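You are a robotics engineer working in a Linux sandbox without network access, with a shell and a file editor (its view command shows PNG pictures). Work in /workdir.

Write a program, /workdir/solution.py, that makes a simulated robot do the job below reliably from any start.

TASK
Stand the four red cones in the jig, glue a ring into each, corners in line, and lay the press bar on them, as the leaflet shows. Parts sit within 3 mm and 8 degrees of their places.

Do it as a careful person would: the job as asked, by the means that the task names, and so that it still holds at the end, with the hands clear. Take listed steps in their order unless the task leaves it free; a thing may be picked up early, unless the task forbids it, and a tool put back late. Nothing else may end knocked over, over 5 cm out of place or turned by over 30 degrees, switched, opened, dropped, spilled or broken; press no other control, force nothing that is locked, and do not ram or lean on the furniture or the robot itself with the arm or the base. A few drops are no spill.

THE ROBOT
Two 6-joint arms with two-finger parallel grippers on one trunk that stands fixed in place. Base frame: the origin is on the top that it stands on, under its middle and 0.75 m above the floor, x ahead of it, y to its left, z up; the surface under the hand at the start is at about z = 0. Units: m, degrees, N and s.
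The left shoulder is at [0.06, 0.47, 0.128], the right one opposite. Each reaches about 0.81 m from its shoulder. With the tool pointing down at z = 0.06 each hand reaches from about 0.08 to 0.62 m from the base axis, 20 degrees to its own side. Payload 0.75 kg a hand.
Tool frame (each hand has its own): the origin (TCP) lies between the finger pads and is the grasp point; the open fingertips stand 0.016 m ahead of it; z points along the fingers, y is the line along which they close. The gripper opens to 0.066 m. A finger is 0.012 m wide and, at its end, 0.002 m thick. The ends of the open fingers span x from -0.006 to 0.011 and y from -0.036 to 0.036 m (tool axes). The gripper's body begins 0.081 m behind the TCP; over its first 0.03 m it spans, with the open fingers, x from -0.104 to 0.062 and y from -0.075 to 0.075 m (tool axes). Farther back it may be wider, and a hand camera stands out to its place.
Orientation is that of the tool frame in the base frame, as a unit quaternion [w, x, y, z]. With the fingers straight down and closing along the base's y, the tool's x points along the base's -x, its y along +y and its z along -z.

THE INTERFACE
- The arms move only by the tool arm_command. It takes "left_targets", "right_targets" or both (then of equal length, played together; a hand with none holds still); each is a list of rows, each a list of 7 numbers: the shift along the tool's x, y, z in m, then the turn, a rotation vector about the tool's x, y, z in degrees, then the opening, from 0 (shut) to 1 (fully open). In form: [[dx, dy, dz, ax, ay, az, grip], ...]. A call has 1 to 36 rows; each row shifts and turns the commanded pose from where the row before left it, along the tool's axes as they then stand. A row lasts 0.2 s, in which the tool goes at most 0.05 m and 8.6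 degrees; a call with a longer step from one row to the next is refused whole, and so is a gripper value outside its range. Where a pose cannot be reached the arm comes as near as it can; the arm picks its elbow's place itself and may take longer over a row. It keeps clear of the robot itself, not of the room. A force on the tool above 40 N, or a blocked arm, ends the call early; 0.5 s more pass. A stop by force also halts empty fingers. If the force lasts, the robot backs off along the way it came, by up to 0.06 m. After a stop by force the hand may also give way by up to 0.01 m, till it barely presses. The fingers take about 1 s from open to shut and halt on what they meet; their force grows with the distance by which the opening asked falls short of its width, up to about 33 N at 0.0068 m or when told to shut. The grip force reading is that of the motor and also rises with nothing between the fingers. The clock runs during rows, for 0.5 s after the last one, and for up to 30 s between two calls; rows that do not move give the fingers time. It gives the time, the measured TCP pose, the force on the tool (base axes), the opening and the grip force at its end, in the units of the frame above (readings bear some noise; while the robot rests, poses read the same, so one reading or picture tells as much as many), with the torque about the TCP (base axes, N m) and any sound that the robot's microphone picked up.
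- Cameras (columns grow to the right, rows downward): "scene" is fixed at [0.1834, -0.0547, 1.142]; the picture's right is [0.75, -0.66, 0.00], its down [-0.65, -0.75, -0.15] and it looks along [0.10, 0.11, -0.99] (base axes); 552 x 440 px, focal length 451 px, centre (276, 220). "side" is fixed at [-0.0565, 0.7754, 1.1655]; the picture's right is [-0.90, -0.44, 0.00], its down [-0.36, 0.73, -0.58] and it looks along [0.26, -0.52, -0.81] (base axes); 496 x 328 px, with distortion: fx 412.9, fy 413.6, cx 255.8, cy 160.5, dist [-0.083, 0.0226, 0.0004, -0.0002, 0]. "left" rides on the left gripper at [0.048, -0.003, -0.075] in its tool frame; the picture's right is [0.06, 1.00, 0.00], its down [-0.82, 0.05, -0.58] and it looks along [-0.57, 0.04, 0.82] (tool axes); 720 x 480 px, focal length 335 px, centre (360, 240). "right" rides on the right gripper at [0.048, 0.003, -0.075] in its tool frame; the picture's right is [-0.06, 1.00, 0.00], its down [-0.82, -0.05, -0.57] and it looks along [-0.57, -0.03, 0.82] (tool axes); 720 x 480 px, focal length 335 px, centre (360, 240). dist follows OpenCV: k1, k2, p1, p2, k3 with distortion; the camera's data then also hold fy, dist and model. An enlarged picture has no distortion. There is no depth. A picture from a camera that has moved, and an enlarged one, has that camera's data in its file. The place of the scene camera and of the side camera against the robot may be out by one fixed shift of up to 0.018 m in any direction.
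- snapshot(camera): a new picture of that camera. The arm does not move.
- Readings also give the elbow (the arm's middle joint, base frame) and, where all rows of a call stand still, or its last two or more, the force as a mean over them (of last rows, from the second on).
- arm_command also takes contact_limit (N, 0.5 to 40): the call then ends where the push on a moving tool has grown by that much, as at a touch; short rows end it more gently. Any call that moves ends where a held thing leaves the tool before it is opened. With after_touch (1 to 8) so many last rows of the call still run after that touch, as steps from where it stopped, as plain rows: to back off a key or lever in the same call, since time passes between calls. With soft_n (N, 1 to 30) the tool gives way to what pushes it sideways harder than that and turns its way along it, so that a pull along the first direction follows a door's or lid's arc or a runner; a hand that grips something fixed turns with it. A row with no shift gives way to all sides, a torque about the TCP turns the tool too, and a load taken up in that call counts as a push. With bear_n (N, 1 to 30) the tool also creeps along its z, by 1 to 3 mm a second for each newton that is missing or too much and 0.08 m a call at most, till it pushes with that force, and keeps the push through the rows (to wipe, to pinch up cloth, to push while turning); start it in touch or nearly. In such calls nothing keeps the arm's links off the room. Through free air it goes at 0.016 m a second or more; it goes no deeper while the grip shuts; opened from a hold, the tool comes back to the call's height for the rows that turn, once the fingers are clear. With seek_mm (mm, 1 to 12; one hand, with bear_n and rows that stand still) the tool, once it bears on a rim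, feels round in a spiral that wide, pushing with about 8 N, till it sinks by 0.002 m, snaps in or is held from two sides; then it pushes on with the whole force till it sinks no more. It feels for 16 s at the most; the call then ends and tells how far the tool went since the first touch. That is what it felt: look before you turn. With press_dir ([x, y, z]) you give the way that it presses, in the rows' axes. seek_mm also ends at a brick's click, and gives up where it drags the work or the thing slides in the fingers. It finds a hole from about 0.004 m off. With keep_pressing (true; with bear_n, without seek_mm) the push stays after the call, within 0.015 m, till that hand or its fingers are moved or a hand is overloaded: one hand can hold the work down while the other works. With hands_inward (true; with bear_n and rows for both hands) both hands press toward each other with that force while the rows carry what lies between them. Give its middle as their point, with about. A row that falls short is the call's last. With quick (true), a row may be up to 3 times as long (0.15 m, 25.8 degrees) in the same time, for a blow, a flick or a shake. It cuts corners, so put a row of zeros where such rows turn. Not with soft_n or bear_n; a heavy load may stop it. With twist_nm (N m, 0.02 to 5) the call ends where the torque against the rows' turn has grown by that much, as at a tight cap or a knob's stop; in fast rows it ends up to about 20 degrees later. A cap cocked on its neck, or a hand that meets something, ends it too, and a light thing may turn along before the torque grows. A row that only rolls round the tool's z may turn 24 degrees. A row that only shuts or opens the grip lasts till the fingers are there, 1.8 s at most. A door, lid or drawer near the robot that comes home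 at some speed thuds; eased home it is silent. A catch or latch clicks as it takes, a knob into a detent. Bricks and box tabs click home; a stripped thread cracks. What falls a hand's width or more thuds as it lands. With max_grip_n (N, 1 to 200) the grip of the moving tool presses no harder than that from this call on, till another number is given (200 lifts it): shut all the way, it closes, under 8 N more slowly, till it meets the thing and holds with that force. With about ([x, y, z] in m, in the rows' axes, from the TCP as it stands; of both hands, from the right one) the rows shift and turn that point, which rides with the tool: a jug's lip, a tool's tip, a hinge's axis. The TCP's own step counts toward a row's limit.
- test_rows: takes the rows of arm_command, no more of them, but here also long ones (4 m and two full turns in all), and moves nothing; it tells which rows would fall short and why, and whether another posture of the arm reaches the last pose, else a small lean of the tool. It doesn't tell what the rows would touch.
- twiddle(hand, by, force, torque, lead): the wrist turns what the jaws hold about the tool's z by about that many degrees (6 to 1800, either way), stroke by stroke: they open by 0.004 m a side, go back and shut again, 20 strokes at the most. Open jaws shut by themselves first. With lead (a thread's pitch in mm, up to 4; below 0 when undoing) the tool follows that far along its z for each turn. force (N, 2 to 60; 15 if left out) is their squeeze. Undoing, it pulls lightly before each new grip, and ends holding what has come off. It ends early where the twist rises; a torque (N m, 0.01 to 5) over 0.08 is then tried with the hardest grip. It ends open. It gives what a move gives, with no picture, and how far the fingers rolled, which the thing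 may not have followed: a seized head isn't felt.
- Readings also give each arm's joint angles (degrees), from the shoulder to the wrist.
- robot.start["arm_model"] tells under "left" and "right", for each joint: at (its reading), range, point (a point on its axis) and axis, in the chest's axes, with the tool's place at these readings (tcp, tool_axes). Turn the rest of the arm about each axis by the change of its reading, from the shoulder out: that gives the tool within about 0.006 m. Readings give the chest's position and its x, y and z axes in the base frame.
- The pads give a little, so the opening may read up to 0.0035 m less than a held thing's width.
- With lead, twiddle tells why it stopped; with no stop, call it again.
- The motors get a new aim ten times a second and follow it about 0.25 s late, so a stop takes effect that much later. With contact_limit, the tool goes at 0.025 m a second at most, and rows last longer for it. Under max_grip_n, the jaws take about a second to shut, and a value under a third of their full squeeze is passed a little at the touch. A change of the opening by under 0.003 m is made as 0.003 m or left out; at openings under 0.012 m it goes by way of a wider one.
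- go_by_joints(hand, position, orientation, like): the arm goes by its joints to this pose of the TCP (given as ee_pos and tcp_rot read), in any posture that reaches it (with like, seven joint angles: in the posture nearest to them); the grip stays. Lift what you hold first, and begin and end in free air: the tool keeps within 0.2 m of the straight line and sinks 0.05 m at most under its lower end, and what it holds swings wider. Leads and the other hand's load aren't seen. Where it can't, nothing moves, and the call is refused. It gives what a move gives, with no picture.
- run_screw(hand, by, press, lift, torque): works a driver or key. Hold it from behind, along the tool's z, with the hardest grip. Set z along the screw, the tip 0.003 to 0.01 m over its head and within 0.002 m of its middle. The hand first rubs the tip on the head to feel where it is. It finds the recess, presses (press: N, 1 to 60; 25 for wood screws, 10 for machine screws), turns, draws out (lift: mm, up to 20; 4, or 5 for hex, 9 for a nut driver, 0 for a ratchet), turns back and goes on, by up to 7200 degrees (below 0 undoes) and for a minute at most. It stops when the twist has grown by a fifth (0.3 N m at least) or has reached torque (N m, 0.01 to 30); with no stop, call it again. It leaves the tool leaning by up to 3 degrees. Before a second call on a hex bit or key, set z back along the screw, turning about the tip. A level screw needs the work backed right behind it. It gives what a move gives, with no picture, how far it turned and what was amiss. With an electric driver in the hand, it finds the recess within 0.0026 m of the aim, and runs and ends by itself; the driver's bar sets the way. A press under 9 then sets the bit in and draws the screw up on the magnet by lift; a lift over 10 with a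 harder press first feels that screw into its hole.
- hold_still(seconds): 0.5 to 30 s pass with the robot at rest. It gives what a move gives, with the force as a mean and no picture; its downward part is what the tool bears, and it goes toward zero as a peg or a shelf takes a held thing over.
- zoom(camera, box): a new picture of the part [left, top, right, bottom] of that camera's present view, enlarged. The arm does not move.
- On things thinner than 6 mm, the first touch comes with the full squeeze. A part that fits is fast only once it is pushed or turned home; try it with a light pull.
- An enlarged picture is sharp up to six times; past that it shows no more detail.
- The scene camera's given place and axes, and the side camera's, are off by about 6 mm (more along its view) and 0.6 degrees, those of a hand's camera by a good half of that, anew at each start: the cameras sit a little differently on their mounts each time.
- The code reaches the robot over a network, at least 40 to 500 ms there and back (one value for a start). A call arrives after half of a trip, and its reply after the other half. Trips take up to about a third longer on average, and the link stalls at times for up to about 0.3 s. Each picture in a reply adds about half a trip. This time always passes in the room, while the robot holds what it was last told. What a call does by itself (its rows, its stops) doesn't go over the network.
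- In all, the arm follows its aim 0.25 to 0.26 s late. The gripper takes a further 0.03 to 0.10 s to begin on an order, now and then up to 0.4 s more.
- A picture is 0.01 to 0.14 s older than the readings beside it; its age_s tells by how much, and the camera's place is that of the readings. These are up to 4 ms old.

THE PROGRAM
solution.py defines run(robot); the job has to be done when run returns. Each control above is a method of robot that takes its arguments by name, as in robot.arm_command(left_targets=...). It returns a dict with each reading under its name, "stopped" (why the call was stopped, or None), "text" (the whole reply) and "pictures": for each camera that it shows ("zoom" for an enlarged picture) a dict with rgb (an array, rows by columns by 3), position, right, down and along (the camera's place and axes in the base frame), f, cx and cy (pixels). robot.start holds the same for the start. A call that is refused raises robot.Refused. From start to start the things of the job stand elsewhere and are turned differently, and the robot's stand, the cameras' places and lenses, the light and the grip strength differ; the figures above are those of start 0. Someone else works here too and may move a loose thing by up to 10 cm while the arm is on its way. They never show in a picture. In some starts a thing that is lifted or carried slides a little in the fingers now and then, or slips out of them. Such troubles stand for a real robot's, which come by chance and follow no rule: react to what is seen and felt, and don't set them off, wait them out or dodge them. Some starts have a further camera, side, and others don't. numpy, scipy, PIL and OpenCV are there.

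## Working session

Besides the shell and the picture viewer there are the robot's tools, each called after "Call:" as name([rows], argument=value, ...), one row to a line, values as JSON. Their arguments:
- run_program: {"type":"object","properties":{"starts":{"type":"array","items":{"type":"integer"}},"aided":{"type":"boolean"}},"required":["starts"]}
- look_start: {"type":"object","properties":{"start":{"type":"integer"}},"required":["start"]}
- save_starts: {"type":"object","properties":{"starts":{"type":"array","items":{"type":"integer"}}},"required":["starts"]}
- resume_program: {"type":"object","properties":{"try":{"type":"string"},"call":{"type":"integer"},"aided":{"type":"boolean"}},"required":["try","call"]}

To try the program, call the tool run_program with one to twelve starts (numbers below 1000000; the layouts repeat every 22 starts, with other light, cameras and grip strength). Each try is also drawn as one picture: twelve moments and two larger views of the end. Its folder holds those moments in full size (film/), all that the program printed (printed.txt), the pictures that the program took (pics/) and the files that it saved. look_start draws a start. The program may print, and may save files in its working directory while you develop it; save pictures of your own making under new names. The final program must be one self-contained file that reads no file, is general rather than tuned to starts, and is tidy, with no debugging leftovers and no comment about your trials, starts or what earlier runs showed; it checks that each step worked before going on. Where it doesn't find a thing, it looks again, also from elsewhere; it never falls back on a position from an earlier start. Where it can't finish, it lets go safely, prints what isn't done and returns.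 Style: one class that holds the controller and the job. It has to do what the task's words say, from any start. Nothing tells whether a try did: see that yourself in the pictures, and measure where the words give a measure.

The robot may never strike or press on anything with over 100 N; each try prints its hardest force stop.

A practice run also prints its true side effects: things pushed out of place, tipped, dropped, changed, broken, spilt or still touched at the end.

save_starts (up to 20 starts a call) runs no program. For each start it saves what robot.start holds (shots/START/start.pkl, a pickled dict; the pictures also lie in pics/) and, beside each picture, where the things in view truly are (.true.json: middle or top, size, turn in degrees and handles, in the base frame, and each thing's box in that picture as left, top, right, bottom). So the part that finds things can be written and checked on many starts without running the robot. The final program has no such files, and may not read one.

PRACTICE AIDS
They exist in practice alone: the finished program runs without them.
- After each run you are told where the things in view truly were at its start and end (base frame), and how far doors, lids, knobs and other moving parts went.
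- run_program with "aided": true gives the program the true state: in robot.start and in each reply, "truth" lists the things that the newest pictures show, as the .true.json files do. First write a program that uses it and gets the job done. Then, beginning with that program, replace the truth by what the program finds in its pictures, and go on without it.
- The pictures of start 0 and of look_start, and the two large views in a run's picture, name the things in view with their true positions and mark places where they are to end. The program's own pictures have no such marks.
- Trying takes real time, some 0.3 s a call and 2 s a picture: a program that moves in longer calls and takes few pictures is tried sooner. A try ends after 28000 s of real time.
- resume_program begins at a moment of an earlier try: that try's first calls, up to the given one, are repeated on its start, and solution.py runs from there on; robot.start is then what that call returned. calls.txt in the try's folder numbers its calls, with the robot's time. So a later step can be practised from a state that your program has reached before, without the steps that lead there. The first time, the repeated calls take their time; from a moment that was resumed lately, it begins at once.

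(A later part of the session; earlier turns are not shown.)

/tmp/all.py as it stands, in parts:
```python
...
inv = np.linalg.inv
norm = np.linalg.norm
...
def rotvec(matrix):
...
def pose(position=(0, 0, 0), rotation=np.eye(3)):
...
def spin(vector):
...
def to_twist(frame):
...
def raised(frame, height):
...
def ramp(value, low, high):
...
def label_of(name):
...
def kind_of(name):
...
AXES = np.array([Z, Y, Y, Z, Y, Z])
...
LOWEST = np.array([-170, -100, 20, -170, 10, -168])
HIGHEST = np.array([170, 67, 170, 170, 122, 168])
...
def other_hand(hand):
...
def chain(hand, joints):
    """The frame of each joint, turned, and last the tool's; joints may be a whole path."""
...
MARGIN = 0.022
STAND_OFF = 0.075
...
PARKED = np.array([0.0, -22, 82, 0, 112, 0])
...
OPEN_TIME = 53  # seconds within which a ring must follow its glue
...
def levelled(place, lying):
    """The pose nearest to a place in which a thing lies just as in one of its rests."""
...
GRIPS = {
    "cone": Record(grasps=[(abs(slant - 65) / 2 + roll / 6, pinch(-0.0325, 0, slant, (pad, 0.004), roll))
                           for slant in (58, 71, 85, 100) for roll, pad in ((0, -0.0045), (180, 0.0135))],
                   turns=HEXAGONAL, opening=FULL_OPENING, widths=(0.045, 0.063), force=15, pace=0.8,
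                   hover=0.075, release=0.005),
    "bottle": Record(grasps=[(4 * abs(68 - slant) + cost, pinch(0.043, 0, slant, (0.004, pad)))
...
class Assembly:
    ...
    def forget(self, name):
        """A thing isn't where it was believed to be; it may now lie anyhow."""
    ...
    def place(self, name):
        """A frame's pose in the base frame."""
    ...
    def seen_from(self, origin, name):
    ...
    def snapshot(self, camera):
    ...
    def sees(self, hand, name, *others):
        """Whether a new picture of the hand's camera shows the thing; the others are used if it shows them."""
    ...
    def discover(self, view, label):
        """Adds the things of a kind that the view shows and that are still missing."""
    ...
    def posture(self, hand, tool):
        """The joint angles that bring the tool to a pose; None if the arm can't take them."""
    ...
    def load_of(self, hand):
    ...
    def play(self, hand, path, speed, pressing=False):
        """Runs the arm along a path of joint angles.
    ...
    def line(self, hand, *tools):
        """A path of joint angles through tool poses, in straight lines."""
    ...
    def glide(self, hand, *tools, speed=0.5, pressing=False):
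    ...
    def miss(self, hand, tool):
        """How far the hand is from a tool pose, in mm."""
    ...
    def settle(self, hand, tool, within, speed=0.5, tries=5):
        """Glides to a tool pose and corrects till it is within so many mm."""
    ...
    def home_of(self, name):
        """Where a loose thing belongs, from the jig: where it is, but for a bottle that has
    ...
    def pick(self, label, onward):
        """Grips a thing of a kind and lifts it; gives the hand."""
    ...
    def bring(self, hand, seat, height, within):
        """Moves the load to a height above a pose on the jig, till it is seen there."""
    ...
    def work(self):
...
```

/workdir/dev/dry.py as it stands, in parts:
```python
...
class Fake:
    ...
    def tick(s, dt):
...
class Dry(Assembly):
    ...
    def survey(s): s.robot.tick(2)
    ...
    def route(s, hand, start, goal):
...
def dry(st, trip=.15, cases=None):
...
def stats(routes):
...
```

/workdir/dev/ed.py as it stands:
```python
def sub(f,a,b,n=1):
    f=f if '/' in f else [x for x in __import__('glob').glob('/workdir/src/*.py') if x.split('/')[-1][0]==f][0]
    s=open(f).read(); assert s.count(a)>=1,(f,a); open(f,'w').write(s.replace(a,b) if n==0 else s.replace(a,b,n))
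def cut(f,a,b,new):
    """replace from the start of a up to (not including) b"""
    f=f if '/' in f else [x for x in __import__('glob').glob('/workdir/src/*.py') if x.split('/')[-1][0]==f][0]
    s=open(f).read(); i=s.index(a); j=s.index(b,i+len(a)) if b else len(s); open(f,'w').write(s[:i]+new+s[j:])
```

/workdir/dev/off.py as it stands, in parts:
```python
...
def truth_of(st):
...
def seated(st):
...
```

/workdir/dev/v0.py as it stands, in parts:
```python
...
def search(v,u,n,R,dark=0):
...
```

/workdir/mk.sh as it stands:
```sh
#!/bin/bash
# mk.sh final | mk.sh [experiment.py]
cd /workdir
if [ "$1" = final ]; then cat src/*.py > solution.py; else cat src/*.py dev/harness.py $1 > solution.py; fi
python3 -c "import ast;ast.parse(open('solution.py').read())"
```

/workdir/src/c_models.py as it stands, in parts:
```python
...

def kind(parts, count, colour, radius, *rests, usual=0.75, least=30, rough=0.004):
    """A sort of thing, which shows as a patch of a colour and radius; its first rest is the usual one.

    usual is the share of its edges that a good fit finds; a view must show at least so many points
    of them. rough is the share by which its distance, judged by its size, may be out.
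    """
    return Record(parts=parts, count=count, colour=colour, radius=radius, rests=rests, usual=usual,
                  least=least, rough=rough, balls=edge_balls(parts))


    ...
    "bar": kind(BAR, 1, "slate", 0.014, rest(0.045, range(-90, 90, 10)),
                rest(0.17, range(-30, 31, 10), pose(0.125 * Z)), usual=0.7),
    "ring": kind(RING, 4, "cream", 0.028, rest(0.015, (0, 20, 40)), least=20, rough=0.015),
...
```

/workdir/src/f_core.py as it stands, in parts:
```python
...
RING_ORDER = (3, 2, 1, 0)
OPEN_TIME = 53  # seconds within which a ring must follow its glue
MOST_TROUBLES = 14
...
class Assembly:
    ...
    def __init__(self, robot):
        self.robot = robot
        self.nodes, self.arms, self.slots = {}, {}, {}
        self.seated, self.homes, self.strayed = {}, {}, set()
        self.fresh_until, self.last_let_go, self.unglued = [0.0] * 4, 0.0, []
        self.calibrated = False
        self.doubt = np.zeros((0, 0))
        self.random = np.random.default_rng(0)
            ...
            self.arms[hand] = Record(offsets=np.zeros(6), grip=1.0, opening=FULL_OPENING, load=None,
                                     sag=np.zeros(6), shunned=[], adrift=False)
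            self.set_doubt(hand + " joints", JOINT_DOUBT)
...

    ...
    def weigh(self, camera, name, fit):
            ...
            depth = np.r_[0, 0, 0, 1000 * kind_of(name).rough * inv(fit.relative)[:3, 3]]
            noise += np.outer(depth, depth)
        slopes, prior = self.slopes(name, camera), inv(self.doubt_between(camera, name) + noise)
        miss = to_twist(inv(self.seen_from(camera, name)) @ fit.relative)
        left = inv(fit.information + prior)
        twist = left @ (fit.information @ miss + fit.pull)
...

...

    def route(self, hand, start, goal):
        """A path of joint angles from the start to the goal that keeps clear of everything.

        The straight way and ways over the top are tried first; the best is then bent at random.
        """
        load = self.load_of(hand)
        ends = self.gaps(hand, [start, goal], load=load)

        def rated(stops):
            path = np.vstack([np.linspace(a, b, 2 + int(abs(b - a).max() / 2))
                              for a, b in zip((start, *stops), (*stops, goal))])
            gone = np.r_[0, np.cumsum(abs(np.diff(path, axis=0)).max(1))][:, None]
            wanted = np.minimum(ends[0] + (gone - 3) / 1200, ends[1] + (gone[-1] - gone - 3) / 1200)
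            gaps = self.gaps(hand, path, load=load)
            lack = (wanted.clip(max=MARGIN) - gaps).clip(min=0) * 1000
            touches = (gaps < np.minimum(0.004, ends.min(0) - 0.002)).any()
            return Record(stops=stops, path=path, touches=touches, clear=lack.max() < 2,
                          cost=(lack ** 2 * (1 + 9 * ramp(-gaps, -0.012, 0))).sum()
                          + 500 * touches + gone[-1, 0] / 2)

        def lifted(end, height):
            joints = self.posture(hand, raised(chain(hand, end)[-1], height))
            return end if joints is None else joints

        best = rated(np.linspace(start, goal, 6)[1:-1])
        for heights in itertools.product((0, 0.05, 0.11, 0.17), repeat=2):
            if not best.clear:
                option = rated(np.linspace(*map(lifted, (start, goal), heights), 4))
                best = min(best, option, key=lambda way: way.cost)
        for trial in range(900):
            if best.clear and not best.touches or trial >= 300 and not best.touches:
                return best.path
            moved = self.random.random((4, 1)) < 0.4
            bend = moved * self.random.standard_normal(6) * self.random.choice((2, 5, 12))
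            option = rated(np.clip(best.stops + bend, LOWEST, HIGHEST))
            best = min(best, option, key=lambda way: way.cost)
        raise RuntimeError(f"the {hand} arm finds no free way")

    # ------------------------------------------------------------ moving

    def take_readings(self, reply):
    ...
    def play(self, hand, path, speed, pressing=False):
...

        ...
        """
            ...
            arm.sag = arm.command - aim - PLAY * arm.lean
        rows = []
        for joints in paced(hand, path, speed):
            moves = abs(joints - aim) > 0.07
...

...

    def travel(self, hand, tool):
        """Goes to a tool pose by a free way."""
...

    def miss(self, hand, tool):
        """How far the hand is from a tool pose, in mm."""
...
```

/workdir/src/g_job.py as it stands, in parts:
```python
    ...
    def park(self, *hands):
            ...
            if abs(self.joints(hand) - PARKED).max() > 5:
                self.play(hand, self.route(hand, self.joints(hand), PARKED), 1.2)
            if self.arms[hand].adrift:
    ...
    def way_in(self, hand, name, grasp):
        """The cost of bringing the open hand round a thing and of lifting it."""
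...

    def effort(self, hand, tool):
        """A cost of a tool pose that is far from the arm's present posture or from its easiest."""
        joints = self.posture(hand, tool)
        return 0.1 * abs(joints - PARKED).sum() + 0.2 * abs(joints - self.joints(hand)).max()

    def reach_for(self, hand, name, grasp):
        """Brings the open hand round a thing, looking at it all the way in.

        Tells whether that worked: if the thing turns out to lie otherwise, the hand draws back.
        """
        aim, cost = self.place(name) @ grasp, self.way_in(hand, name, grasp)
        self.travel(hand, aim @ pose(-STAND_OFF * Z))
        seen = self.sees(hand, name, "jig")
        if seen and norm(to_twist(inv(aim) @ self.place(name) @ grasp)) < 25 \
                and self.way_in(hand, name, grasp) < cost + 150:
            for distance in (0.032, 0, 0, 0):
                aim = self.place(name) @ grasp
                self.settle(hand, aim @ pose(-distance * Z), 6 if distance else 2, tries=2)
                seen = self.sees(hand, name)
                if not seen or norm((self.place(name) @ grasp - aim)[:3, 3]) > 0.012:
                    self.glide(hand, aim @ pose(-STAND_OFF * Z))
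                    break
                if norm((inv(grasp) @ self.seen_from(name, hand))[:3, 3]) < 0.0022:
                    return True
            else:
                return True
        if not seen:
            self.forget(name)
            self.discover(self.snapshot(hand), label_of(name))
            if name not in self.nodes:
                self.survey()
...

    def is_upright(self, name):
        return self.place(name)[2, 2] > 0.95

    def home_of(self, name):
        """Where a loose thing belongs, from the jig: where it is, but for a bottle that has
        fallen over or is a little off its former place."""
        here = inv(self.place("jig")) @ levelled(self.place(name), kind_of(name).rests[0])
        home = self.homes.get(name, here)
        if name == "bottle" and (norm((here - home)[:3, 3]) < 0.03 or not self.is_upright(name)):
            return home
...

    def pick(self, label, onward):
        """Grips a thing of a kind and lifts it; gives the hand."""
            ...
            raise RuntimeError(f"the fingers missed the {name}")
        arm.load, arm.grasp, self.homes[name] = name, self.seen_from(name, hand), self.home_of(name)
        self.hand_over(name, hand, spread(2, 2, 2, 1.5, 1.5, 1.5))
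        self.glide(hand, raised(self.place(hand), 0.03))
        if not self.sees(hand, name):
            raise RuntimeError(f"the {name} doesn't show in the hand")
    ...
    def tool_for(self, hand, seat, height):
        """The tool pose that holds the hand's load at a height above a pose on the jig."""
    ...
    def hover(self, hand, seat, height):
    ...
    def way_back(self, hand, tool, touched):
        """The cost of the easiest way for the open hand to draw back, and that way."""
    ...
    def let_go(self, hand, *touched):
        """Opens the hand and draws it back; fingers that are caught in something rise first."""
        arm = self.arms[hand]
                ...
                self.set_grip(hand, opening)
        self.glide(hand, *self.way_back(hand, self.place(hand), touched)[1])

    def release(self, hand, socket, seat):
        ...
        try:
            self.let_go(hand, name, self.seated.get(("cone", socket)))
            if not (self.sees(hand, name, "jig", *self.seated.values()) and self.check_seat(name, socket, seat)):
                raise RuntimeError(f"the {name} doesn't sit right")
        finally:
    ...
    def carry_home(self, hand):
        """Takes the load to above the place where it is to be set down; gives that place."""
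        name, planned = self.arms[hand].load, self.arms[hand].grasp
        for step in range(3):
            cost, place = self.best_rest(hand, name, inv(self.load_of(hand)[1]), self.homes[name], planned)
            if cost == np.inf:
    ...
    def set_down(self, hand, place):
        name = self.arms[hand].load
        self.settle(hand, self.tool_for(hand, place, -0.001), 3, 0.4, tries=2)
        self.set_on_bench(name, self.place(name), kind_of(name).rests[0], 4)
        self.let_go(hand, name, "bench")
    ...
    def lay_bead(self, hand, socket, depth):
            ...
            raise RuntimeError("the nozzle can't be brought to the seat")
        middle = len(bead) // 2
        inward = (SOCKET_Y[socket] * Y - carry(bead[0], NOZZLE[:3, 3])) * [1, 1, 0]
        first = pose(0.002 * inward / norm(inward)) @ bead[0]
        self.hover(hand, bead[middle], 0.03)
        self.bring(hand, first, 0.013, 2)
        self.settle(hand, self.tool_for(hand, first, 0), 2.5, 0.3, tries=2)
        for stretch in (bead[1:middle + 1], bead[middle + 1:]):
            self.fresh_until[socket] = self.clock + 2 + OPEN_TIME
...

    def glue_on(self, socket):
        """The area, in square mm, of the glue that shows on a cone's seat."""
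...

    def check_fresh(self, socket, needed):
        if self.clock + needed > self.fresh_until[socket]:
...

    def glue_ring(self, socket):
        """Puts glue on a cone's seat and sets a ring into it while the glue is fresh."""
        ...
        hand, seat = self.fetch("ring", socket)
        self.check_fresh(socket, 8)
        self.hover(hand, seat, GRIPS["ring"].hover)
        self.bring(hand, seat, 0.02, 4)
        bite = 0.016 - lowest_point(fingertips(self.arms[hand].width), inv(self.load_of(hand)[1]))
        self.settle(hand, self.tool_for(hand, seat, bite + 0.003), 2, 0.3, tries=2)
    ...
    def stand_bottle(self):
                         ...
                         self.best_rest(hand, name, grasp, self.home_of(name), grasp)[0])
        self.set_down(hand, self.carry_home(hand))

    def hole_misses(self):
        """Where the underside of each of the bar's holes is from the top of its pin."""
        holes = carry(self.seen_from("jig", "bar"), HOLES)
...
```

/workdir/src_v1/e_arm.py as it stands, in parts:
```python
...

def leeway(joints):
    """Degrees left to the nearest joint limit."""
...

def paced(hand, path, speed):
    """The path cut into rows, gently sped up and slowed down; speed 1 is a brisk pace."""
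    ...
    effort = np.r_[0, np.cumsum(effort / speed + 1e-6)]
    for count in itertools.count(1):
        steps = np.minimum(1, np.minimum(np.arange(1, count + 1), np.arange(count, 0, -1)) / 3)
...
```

View /workdir/v/a.png

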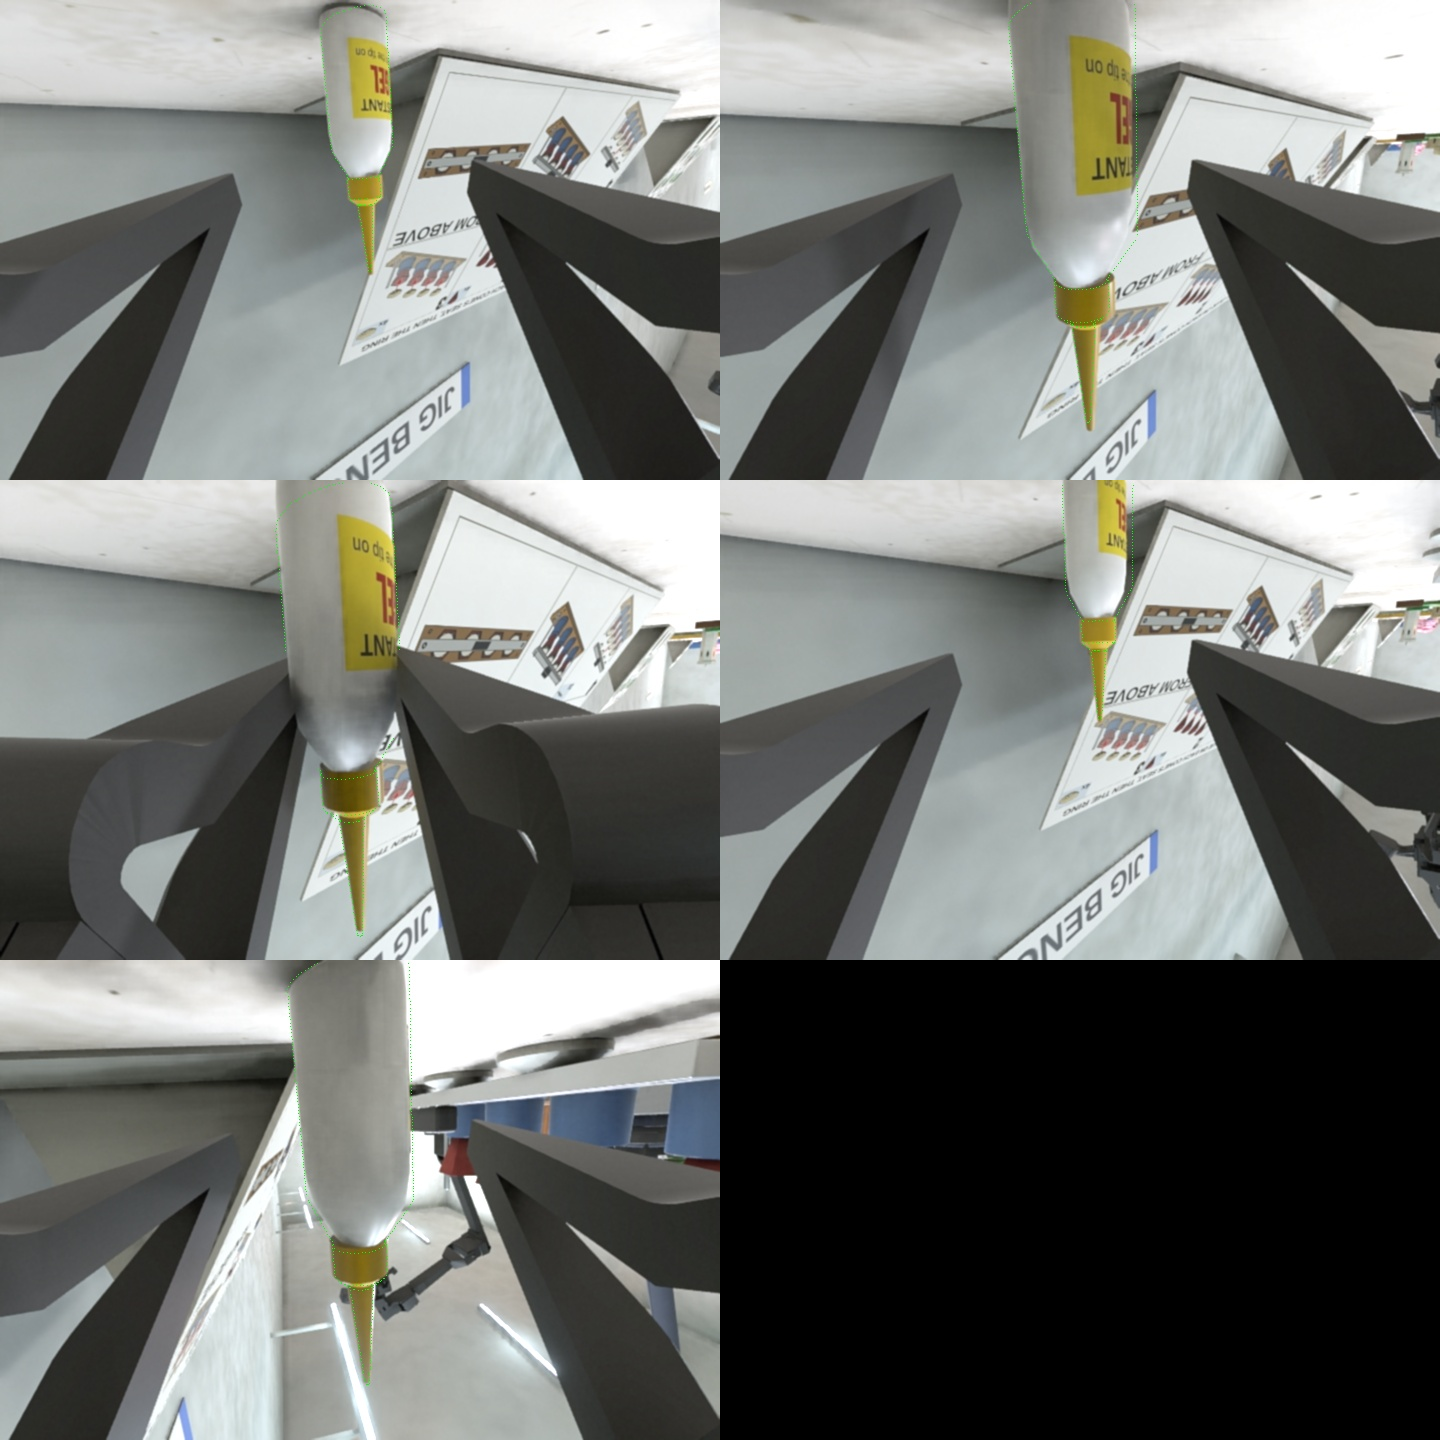

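```bash
cd /workdir && python3 - <<'E'
exec(open('/workdir/dev/off.py').read())
import collections
S=collections.defaultdict(list)
for st in range(40):
    for t in truth_of(st):
        if any(k in t['name'] for k in ('bottle','ring','bar','cone')): S[t['name'],tuple(t['size'])].append(st)
for k,v in S.items(): print(k,sorted(set(v)))
print([[t['yaw'] for t in truth_of(st) if 'bottle' in t['name']] for st in range(22)])
E
cat dev/fitbottle.py
```

```text
('red cone', (0.082, 0.071, 0.099)) [0, 1, 2, 3, 4, 5, 6, 7, 8, 9, 10, 11, 12, 13, 14, 15, 16, 17, 18, 19, 20, 21, 22, 23, 24, 25, 26, 27, 28, 29, 30, 31, 32, 33, 34, 35, 36, 37, 38, 39]
('cream ring', (0.067, 0.058, 0.016)) [0, 1, 2, 3, 4, 5, 6, 7, 8, 9, 10, 11, 12, 13, 14, 15, 16, 17, 18, 19, 20, 21, 22, 23, 24, 25, 26, 27, 28, 29, 30, 31, 32, 33, 34, 35, 36, 37, 38, 39]
('press bar', (0.456, 0.056, 0.048)) [0, 1, 2, 3, 4, 5, 6, 7, 8, 9, 10, 11, 12, 13, 14, 15, 16, 17, 18, 19, 20, 21, 22, 23, 24, 25, 26, 27, 28, 29, 30, 31, 32, 33, 34, 35, 36, 37, 38, 39]
('gel glue bottle', (0.034, 0.023, 0.108)) [0, 1, 2, 3, 4, 5, 6, 7, 8, 9, 10, 11, 12, 13, 14, 15, 16, 17, 18, 19, 20, 21, 22, 23, 24, 25, 26, 27, 28, 29, 30, 31, 32, 33, 34, 35, 36, 37, 38, 39]
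[[-110.0], [-95.0], [-107.0], [-92.0], [-122.0], [-92.0], [-105.0], [-53.0], [-78.0], [-117.0], [-104.0], [-108.0], [-106.0], [-80.0], [-96.0], [-70.0], [-127.0], [-89.0], [-99.0], [-107.0], [-67.0], [-94.0]]
exec(open('/workdir/dev/shape.py').read())
def model(P):
    P=Record(**P)
    return [solid("any",circle(P.a0,0,depth=P.b0),circle(P.a,P.z0,depth=P.b),circle(P.a,P.z1,depth=P.b),circle(P.a2,P.z2,depth=P.b2),circle(P.r3,P.z3)),
            solid("yellow",circle(P.rc,P.z3,16),circle(P.rc,P.z4,16),circle(P.rn,P.z5,16)),solid("yellow",circle(P.rn,P.z5,12),circle(P.rt,108,12))]
P=dict(a0=16,b0=10.5,z0=2,a=17,b=11.5,z1=50,a2=13,b2=9.5,z2=57,r3=6,z3=63,rc=7,z4=72,rn=3.4,z5=75,rt=1)
J=job_of(4);J.__dict__.update(pickle.load(open('runs/013_start4/cp_cones.pkl','rb')));V=[]
for n in (142,144,147,150):
    v=view_at(J,f'runs/015_start4/pics/{n}_right.png','right')
    if n==142: J.set_on_bench('bottle',pose(J.place('bottle')[:3,3],turn(-122*Z)),3)
    J.observe(v,'bottle');V.append(Record(view=v,rel=J.seen_from(v.camera,'bottle'),blockers=J.blockers(v,'bottle')))
J.__dict__.update(pickle.load(open('runs/015_start4/cp_bottle.pkl','rb')))
for n in (153,157,166,172):
    v=view_at(J,f'runs/015_start4/pics/{n}_right.png','right')
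    J.observe(v,'bottle');V.append(Record(view=v,rel=J.seen_from(v.camera,'bottle'),blockers=J.blockers(v,'bottle')))
r0=[w.rel for w in V]
P=shape_fit(model,P,'a b z1 a2 b2 r3 z3 rc z4 rn z5 rt'.split(),V,(4,3,3,3,2,2,2,2,2,2))
for a,w in zip(r0,V): print(to_twist(inv(a)@w.rel), (carry(w.rel,[0,0,.108])-carry(a,[0,0,.108]))*1e3)
grid([overlay(w.view,[(model(P),w.rel)],2,w.blockers)[:,520:900] for w in V[0:8:2]],4)
```

```bash
cd /workdir && cp -r src src_v2 && python3 - <<'E'
exec(open('dev/ed.py').read())
sub('e','''def leeway(joints):''','''def steered(hand, postures, points):
    """The postures with shoulder and elbow turned so that the tool comes to the points."""
    postures = postures.copy()
    for _ in range(5):
        frames = chain(hand, postures)
        tips = frames[-1][:, :3, 3]
        levers = np.stack([np.cross(frame[:, :3, :3] @ axis, tips - frame[:, :3, 3])
                           for frame, axis in zip(frames, AXES[:3])], 1)
        steps = inv(levers @ levers.mT + 0.001 * np.eye(3)) @ levers @ (points - tips)[..., None]
        postures[:, :3] += np.degrees(steps[..., 0]).clip(-25, 25)
    return postures.clip(LOWEST + 2, HIGHEST - 2)


def leeway(joints):''')
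sub('e','levers.mT','levers.transpose(0, 2, 1)')
cut('f','    def route(self','    # ------------------------------------------------------------ moving','''    def route(self, hand, start, goal):
        """A path of joint angles from the start to the goal that keeps clear of everything.

        The straight way and arches over it are tried first; the best is then bent at random.
        A load is kept low and near the straight way, so that it wouldn't fall far.
        """
        load = self.load_of(hand)
        ends = self.gaps(hand, [start, goal], load=load)
        first, last = chain(hand, [start, goal])[-1][:, :3, 3]
        chord = np.linspace(first, last, 20)

        def rated(stops):
            path = np.vstack([np.linspace(a, b, 2 + int(abs(b - a).max() / 2))
                              for a, b in zip((start, *stops), (*stops, goal))])
            gone = np.r_[0, np.cumsum(abs(np.diff(path, axis=0)).max(1))][:, None]
            wanted = np.minimum(ends[0] + (gone - 3) / 1200, ends[1] + (gone[-1] - gone - 3) / 1200)
            gaps = self.gaps(hand, path, load=load)
            lack = (wanted.clip(max=MARGIN) - gaps).clip(min=0) * 1000
            touches = (gaps < np.minimum(0.004, ends.min(0) - 0.002)).any()
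            stray = norm(chain(hand, path)[-1][:, None, :3, 3] - chord, axis=2).min(1).max() * 1000
            return Record(stops=stops, path=path, touches=touches, clear=lack.max() < 3 and not touches,
                          cost=(lack ** 2 * (1 + 9 * ramp(-gaps, -0.012, 0))).sum() + 500 * touches
                          + 4 * efforts(hand, path).sum() + bool(load) * stray / 2)

        def arch(lifts, share):
            shares = np.array([[share], [0.36], [0.64], [1 - share]])
            points = first + shares * (last - first) + np.repeat(lifts, 2)[:, None] * Z
            if share < 0.1:
                points[[0, 3], :2] = first[:2], last[:2]
            return steered(hand, start + shares * (goal - start), points)

        ways = [rated(np.linspace(start, goal, 6)[1:-1])]
        for lifts in sorted(itertools.product((0, 0.04, 0.09, 0.15), repeat=2), key=sum):
            if not any(way.clear for way in ways[bool(load):]):
                ways += [rated(arch(lifts, share)) for share in (0.15, 0.05)]
        best = min(ways, key=lambda way: way.cost)
        for trial in range(900):
            if best.clear or trial >= 100 and not best.touches:
                return best.path
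            moved = self.random.random((4, 1)) < 0.4
            bend = moved * self.random.standard_normal(6) * self.random.choice((2, 5, 12))
            option = rated(np.clip(best.stops + bend, LOWEST, HIGHEST))
            best = min(best, option, key=lambda way: way.cost)
        raise RuntimeError(f"the {hand} arm finds no free way")

''')
cut('e','def paced(','    for count in','''def efforts(hand, path):
    """How many rows each step of a path takes at a brisk pace."""
    tools = chain(hand, path)[-1]
    cosines = (np.einsum("nij,nij->n", tools[:-1, :3, :3], tools[1:, :3, :3]) - 1) / 2
    return np.max([norm(np.diff(tools[:, :3, 3], axis=0), axis=1) / 0.034,
                   np.degrees(np.arccos(cosines.clip(-1, 1))) / 6.2,
                   abs(np.diff(path, axis=0)).max(1) / 8], axis=0)


def paced(hand, path, speed):
    """The path cut into rows, gently sped up and slowed down; speed 1 is a brisk pace."""
    effort = np.r_[0, np.cumsum(efforts(hand, path) / speed + 1e-6)]
''')
E
cat > dev/routes.py <<'E'
exec(open('/workdir/dev/dry.py').read())
cases = sum((pickle.load(open(f, 'rb')) for f in sys.argv[2:]), [])
R = []
for i, (d, hand, start, goal) in enumerate(cases):
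    J = Dry.__new__(Dry); J.__dict__.update(pickle.loads(d)); J.cases = None; J.routes = R
    L = J.load_of(hand)
    if sys.argv[1] != 'all' and (label_of(L[0]) if L else 'empty') != sys.argv[1]: continue
    try: J.route(hand, start, goal); R[-1].i = i
    except RuntimeError as e: print(i, e)
stats(R)
for f in ('rows', 'cpu', 'top'): print(f, [(x.i, x.load, round(getattr(x, f), 1)) for x in sorted(R, key=lambda x: -getattr(x, f))[:5]])
E
OMP_NUM_THREADS=1 python3 dev/routes.py all /tmp/cases_b.pkl
```

```text
  empty  n 117 rows 18/36 cpu 0.2/1.4 gap 26/9 top 272/381 side 33/167
  cone   n  28 rows 20/28 cpu 0.4/0.8 gap 21/16 top 230/292 side 8/44
  bottle n  56 rows 28/31 cpu 0.2/0.5 gap 17/5 top 228/285 side 11/26
  ring   n  28 rows 16/32 cpu 0.3/1.5 gap 22/11 top 218/318 side 20/214
  bar    n   7 rows 9/9 cpu 0.2/0.2 gap 26/22 top 241/242 side 2/3
rows [(95, 'empty', 36), (6, 'empty', 32), (40, 'empty', 32), (96, 'ring', 32), (139, 'empty', 32)]
cpu [(96, 'ring', 1.5), (105, 'empty', 1.4), (42, 'empty', 1.4), (176, 'empty', 1.3), (141, 'empty', 1.2)]
top [(13, 'empty', np.float64(380.8)), (82, 'empty', np.float64(380.8)), (98, 'empty', np.float64(380.8)), (220, 'empty', np.float64(380.8)), (8, 'empty', np.float64(380.8))]
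```

```bash
cd /workdir && (OMP_NUM_THREADS=1 python3 dev/dry.py /tmp/cases_c.pkl 0.67 0 2 4 6 8 10 12 > /tmp/a.txt 2>&1 &) ; OMP_NUM_THREADS=1 python3 dev/dry.py /tmp/cases_d.pkl 0.15 1 9 15 18 19 20 21; sleep 10; cat /tmp/a.txt
```

```text
1 time 496 calls 282 cpu 41 ages [42, 37, 35, 38]
9 time 493 calls 280 cpu 43 ages [37, 38, 38, 37]
15 time 511 calls 284 cpu 41 ages [41, 34, 40, 43]
18 time 504 calls 281 cpu 38 ages [39, 39, 40, 37]
19 time 503 calls 283 cpu 34 ages [42, 36, 37, 40]
20 time 492 calls 282 cpu 35 ages [42, 36, 36, 37]
21 time 496 calls 282 cpu 38 ages [36, 41, 38, 38]
  empty  n 117 rows 18/35 cpu 0.2/1.2 gap 26/9 top 273/452 side 34/171
  cone   n  28 rows 20/28 cpu 0.4/0.8 gap 21/16 top 230/292 side 8/44
  bottle n  56 rows 28/31 cpu 0.2/0.4 gap 17/5 top 228/285 side 11/26
  ring   n  28 rows 16/31 cpu 0.3/1.4 gap 22/11 top 219/383 side 22/214
  bar    n   7 rows 9/9 cpu 0.2/0.2 gap 26/22 top 241/242 side 2/3
0 time 663 calls 280 cpu 39 ages [50, 50, 52, 51]
2 time 661 calls 280 cpu 38 ages [50, 50, 53, 51]
4 time 673 calls 283 cpu 34 ages [56, 51, 50, 50]
6 time 656 calls 280 cpu 33 ages [50, 51, 52, 52]
8 time 671 calls 283 cpu 33 ages [56, 48, 52, 51]
10 time 662 calls 280 cpu 35 ages [50, 51, 52, 51]
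12 time 662 calls 280 cpu 37 ages [50, 51, 52, 53]
  empty  n 111 rows 18/35 cpu 0.2/1.2 gap 24/9 top 255/436 side 34/181
  cone   n  28 rows 20/22 cpu 0.4/0.7 gap 21/18 top 227/292 side 8/14
  bottle n  56 rows 29/32 cpu 0.2/0.6 gap 17/5 top 227/285 side 13/28
  ring   n  28 rows 15/23 cpu 0.2/1.0 gap 22/7 top 223/256 side 9/50
  bar    n   7 rows 9/9 cpu 0.1/0.2 gap 26/20 top 243/255 side 2/2
```

```bash
cd /workdir && cat > dev/window.py <<'E'
exec(open('/workdir/dev/dry.py').read())
import inspect
J = dry(int(sys.argv[1]), float(sys.argv[2])); tick = Fake.tick; last = [0]
def t2(s, dt):
    cpu = time.process_time() - s.cpu; tick(s, dt)
    k = int(sys.argv[3])
    if J.fresh_until[k] and ('ring', k) not in J.seated:
        names = [f.function for f in inspect.stack(0)[1:9] if f.function not in ('tick', 'send', 'play', 'arm_command', 'attempt', 'work', 'next_step', '<module>', 'glue_ring')]
        print(f'{s.t - J.fresh_until[k] + OPEN_TIME:5.1f} dt {dt:.1f} cpu {cpu:.1f}', ' '.join(names)); s.cpu = time.process_time()
    elif ('ring', k) in J.seated: sys.exit()
Fake.tick = t2; J.work()
E
OMP_NUM_THREADS=1 python3 dev/window.py 8 0.15 3
```

```text
  1.9 dt 3.9 cpu 0.0 glide lay_bead put_glue
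  1.7 dt 3.6 cpu 0.0 glide lay_bead put_glue
  2.9 dt 1.2 cpu 0.0 glide lay_bead put_glue
  9.3 dt 6.1 cpu 0.4 travel carry_home put_glue
  9.8 dt 0.5 cpu 0.0 sees carry_home put_glue
 10.4 dt 0.5 cpu 0.1 glue_on put_glue
 12.1 dt 1.6 cpu 0.0 glide settle set_down put_glue
 14.1 dt 2.0 cpu 0.0 set_grip let_go set_down put_glue
 16.0 dt 1.9 cpu 0.0 glide let_go set_down put_glue
 21.8 dt 4.9 cpu 1.0 park pick fetch
 26.9 dt 5.1 cpu 0.0 travel reach_for pick fetch
 27.4 dt 0.5 cpu 0.0 sees reach_for pick fetch
 29.0 dt 1.6 cpu 0.0 glide settle reach_for pick fetch
 29.5 dt 0.5 cpu 0.0 sees reach_for pick fetch
 31.0 dt 1.4 cpu 0.0 glide settle reach_for pick fetch
 31.4 dt 0.5 cpu 0.0 sees reach_for pick fetch
 33.5 dt 2.0 cpu 0.0 set_grip pick fetch
 34.9 dt 1.4 cpu 0.0 glide pick fetch
 35.4 dt 0.5 cpu 0.0 sees pick fetch
 38.6 dt 3.1 cpu 0.2 travel hover
 39.1 dt 0.5 cpu 0.0 sees look_at_load hover
 40.6 dt 1.4 cpu 0.0 glide settle bring
 41.0 dt 0.5 cpu 0.0 sees look_at_load bring
 42.3 dt 1.2 cpu 0.0 glide settle
 44.3 dt 2.0 cpu 0.0 set_grip let_go release
 46.2 dt 1.9 cpu 0.0 glide let_go release
 46.7 dt 0.5 cpu 0.0 sees release
```

```bash
cd /workdir && python3 - <<'E'
import re,glob,numpy as np,collections
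D=collections.defaultdict(list)
for f in glob.glob('runs/039_*/log.txt'):
    L=open(f).read().split('\n');seq=None
    for l in L:
        if ' grasp ' in l: seq=[];name=l.split('grasp')[1].split()[1]
        elif seq is not None and ' fit ' in l and f' {name} ' in l:
            seq.append(np.array(re.search(r' d \[([^\]]*)\]',l).group(1).split(),float))
        elif seq is not None and 'CHECKPOINT' in l and 'pick' in l:
            if len(seq)>=4:
                D[name].append((len(seq),np.linalg.norm(seq[1][3:]),np.linalg.norm(np.sum(seq[2:-1],0)[3:]),np.linalg.norm(np.sum(seq[2:-1],0)[:3]),np.linalg.norm(seq[-1][3:]),np.linalg.norm(seq[-1][:3])))
            seq=None
np.set_printoptions(precision=1,suppress=True)
for k,v in D.items(): v=np.array(v);print(k,len(v),'mean',v.mean(0),'p90',np.percentile(v,90,axis=0),'max',v.max(0))
E
```

```text
cone 32 mean [4.  0.7 0.7 0.1 1.2 0.9] p90 [4.  1.  0.9 0.2 1.9 1.3] max [4.  1.6 1.1 0.2 2.3 1.6]
bottle 36 mean [4.2 0.6 0.5 2.7 1.4 1.4] p90 [4.5 1.2 0.7 1.7 2.  2. ] max [ 6.   2.4  1.7 51.7  3.6  6.9]
ring 33 mean [4.1 0.5 0.5 0.3 1.2 0.5] p90 [4.  0.9 0.7 0.3 2.1 0.9] max [5.  1.3 3.5 5.5 4.3 2.3]
bar 8 mean [4.1 0.9 0.7 0.1 0.8 0.8] p90 [4.3 1.5 1.  0.2 1.3 1.1] max [5.  1.8 1.  0.2 1.4 1.1]
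```

```bash
cd /workdir && python3 - <<'E'
exec(open('dev/ed.py').read())
# way out
sub('f','sag=np.zeros(6), shunned=[], adrift=False)','sag=np.zeros(6), way_out=[], shunned=[], adrift=False)')
sub('f','''        rows = []
        for joints in paced''','''        rows, arm.way_out = [], []
        for joints in paced''')
cut('f','    def travel(self','    def miss(','''    def swing(self, hand, goal):
        """Goes to a posture by a free way, after gently leaving what the hand was at."""
        arm = self.arms[hand]
        out = self.line(hand, *arm.way_out)
        way = self.route(hand, out[-1], goal)
        pace = GRIPS[label_of(arm.load)].pace if arm.load else 1.25
        speeds = np.repeat([0.7, pace], [len(out), len(way) - 1])
        self.play(hand, np.vstack([out, way]), speeds, pressing=len(out) > 1)

    def travel(self, hand, tool):
        goal = self.posture(hand, tool)
        if goal is None:
            raise RuntimeError(f"the {hand} arm can't reach there")
        self.swing(hand, goal)

''')
sub('g','self.play(hand, self.route(hand, self.joints(hand), PARKED), 1.2)','self.swing(hand, PARKED)')
sub('g','''        """Opens the hand and draws it back; fingers that are caught in something rise first."""''',
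'''        """Opens the hand and plans its way out; fingers that are caught in something rise first."""''')
sub('g','''        self.glide(hand, *self.way_back(hand, self.place(hand), touched)[1])''','''        arm.way_out = self.way_back(hand, self.place(hand), touched)[1]''')
sub('g','''            self.let_go(hand, name, self.seated.get(("cone", socket)))
''','''            self.let_go(hand, name, self.seated.get(("cone", socket)))
            self.glide(hand, *self.arms[hand].way_out)
''')
cut('g','        for stretch in (bead','    def glue_on','''        self.glide(hand, *(self.tool_for(hand, dab, -depth) for dab in bead[1:]), speed=0.17, pressing=True)
        self.fresh_until[socket] = self.clock + OPEN_TIME
        self.arms[hand].way_out = [raised(self.place(hand), 0.035)]

''')
sub('g','''        middle = len(bead) // 2
''','')
sub('g','self.hover(hand, bead[middle], 0.03)','self.hover(hand, bead[len(bead) // 2], 0.03)')
sub('f','OPEN_TIME = 53','OPEN_TIME = 52')
sub('g','''        self.set_down(hand, self.carry_home(hand))

    def hole''','''        self.set_down(hand, self.carry_home(hand))
        self.park(hand)

    def hole''')
# effort
cut('g','    def effort(self','    def is_upright','''    def effort(self, hand, tool):
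        """A cost of a tool pose that takes long to reach or is far from the arm's easiest posture."""
        joints = self.posture(hand, tool)
        moves = abs(joints - self.joints(hand)).max() + abs(self.joints(other_hand(hand)) - PARKED).max()
        return 0.1 * abs(joints - PARKED).sum() + 0.3 * moves

    def reach_for(self, hand, name, grasp):
        """Brings the open hand round a thing, looking at it all the way in.

        Tells whether that worked: if the thing turns out to lie otherwise, the hand draws back.
        """
        first, cost = self.place(name) @ grasp, self.way_in(hand, name, grasp)
        alike = [spin(yaw * Z) @ grasp for _, yaw in GRIPS[label_of(name)].turns]
        self.travel(hand, first @ pose(-STAND_OFF * Z))
        for step, distance in enumerate((0.032, 0, 0, 0)):
            if not self.sees(hand, name, *["jig"] * (step == 0)):
                self.forget(name)
                break
            grasp = min(alike, key=lambda option: norm(rotvec(inv(first) @ self.place(name) @ option)))
            aim = self.place(name) @ grasp
            if norm(to_twist(inv(first) @ aim)) > 25 or self.way_in(hand, name, grasp) > cost + 150:
                break
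            if step < 2 or norm((self.place(hand) - aim)[:3, 3]) > 0.0022:
                self.settle(hand, aim @ pose(-distance * Z), 6 if distance else 2, tries=2)
            if step > 1 or step == 1 and self.time_left() < 22:
                return True
        self.arms[hand].way_out = [first @ pose(-STAND_OFF * Z)]
        return False

''')
E
grep -n "reach_for" -A12 src/g_job.py | sed -n 30,60p
```

```text
(no output)
```

```bash
cd /workdir && python3 - <<'E'
exec(open('dev/ed.py').read())
cut('g','    def reach_for(self','    def is_upright','''    def reach_for(self, hand, name, grasp):
        """Brings the open hand round a thing, looking at it all the way in.

        Tells whether that worked: if the thing turns out to lie otherwise, the hand draws back.
        """
        aim = first = self.place(name) @ grasp
        limit = self.way_in(hand, name, grasp) + 150
        alike = [spin(yaw * Z) @ grasp for _, yaw in GRIPS[label_of(name)].turns]
        self.travel(hand, aim @ pose(-STAND_OFF * Z))
        for step in range(4):
            seen = self.sees(hand, name) if step else self.sees(hand, name, "jig")
            grasp = min(alike, key=lambda option: norm(rotvec(inv(first) @ self.place(name) @ option)))
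            change = to_twist(inv(aim) @ self.place(name) @ grasp)
            if not seen or norm(change[:3]) > 20 or norm(change[3:]) > (12 if step else 25) \\
                    or self.way_in(hand, name, grasp) > limit:
                break
            aim = self.place(name) @ grasp
            if step == 0:
                self.glide(hand, aim @ pose(-0.032 * Z), speed=0.7)
            elif norm((self.place(hand) - aim)[:3, 3]) > 0.0022:
                self.settle(hand, aim, 2, tries=2)
            if step > 1 or step == 1 and self.time_left() < 22:
                return True
        if step:
            self.glide(hand, aim @ pose(-STAND_OFF * Z))
        if not seen:
            self.forget(name)
            self.discover(self.snapshot(hand), label_of(name))
            if name not in self.nodes:
                self.survey()
        return False

''')
sub('g','for step in range(4):\n            seen','for step in range(3):\n            seen')
cut('g','    def home_of(self','    def pick(','''    def home_of(self, name):
        """Where a thing belongs, from the jig: where it was taken up, unless it has been put back."""
        here = levelled(self.place(name), kind_of(name).rests[0])
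        return self.homes.get(name, inv(self.place("jig")) @ here)

''')
sub('g','''        arm.load, arm.grasp, self.homes[name] = name, self.seen_from(name, hand), self.home_of(name)
''','''        arm.load, arm.grasp, self.homes[name] = name, self.seen_from(name, hand), self.home_of(name)
''')
sub('g','''        self.glide(hand, raised(self.place(hand), 0.03))
        if not self.sees''','''        self.glide(hand, raised(self.place(hand), 0.03), speed=0.7)
        if not self.sees''')
sub('g','''        self.settle(hand, self.tool_for(hand, place, -0.001), 3, 0.4, tries=2)
''','''        self.settle(hand, self.tool_for(hand, place, -0.001), 4, tries=2)
        del self.homes[name]
''')
cut('g','    def check_fresh(self','    def glue_ring','''    def time_left(self):
        """The seconds for which glue that waits for its ring is still fresh."""
        return min((until - self.clock for socket, until in enumerate(self.fresh_until)
                    if until > self.clock and ("ring", socket) not in self.seated), default=np.inf)

    def check_fresh(self, socket, needed):
        if self.clock + needed > self.fresh_until[socket]:
            raise RuntimeError("the glue would be dry before the ring is in")

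''')
sub('g','''        self.check_fresh(socket, 8)
        self.hover(hand, seat, GRIPS["ring"].hover)
        self.bring(hand, seat, 0.02, 4)
''','''        self.check_fresh(socket, 6)
        self.hover(hand, seat, GRIPS["ring"].hover)
        if self.time_left() > 9:
            self.bring(hand, seat, 0.02, 4)
''')
# vague
sub('c','usual=0.75, least=30, rough=0.004):','usual=0.75, least=30, rough=0.004, vague=(0,) * 6):')
sub('c','''may be out.
    """''','''may be out, and vague
    a twist of it that the scene camera can't tell.
    """''')
sub('c','least=least, rough=rough, balls','least=least, rough=rough, vague=vague, balls')
sub('c','pose(0.125 * Z)), usual=0.7),','pose(0.125 * Z)), usual=0.7,\n                vague=(0, 15, 0, -6.3, 0, 0)),')
sub('f','''            noise += np.outer(depth, depth)
''','''            noise += np.outer(depth, depth)
            if camera == "scene camera":
                noise += np.outer(kind_of(name).vague, kind_of(name).vague)
''')
E
(OMP_NUM_THREADS=1 python3 dev/dry.py /tmp/cases_c.pkl 0.67 0 2 4 8 > /tmp/a.txt 2>&1 &) ; OMP_NUM_THREADS=1 python3 dev/dry.py /tmp/cases_d.pkl 0.15 1 9 15 18; sleep 10; cat /tmp/a.txt
```

```text
1 time 474 calls 268 cpu 47 ages [32, 32, 34, 34]
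9 time 477 calls 268 cpu 48 ages [33, 34, 33, 33]
15 time 487 calls 270 cpu 48 ages [33, 32, 32, 41]
18 time 490 calls 269 cpu 47 ages [34, 35, 35, 33]
  empty  n  60 rows 18/35 cpu 0.2/1.0 gap 24/9 top 239/452 side 28/171
  cone   n  16 rows 21/28 cpu 0.5/0.9 gap 21/15 top 230/292 side 9/44
  bottle n  32 rows 28/31 cpu 0.2/0.5 gap 17/5 top 222/269 side 11/26
  ring   n  16 rows 17/35 cpu 0.4/0.9 gap 23/11 top 208/250 side 38/214
  bar    n   4 rows 9/9 cpu 0.2/0.2 gap 27/25 top 241/241 side 2/3
0 time 637 calls 268 cpu 44 ages [44, 44, 44, 45]
2 time 638 calls 268 cpu 43 ages [44, 44, 47, 45]
4 time 637 calls 268 cpu 42 ages [45, 45, 45, 44]
8 time 635 calls 268 cpu 42 ages [43, 44, 46, 45]
  empty  n  60 rows 18/34 cpu 0.2/1.2 gap 23/13 top 240/427 side 25/121
  cone   n  16 rows 20/22 cpu 0.4/0.8 gap 20/15 top 224/286 side 8/14
  bottle n  32 rows 28/29 cpu 0.3/0.5 gap 17/5 top 231/285 side 12/26
  ring   n  16 rows 16/20 cpu 0.3/0.8 gap 23/17 top 228/256 side 8/39
  bar    n   4 rows 9/9 cpu 0.2/0.2 gap 27/22 top 241/241 side 2/2
```

```bash
cd /workdir && ./mk.sh
```

```text
(no output)
```

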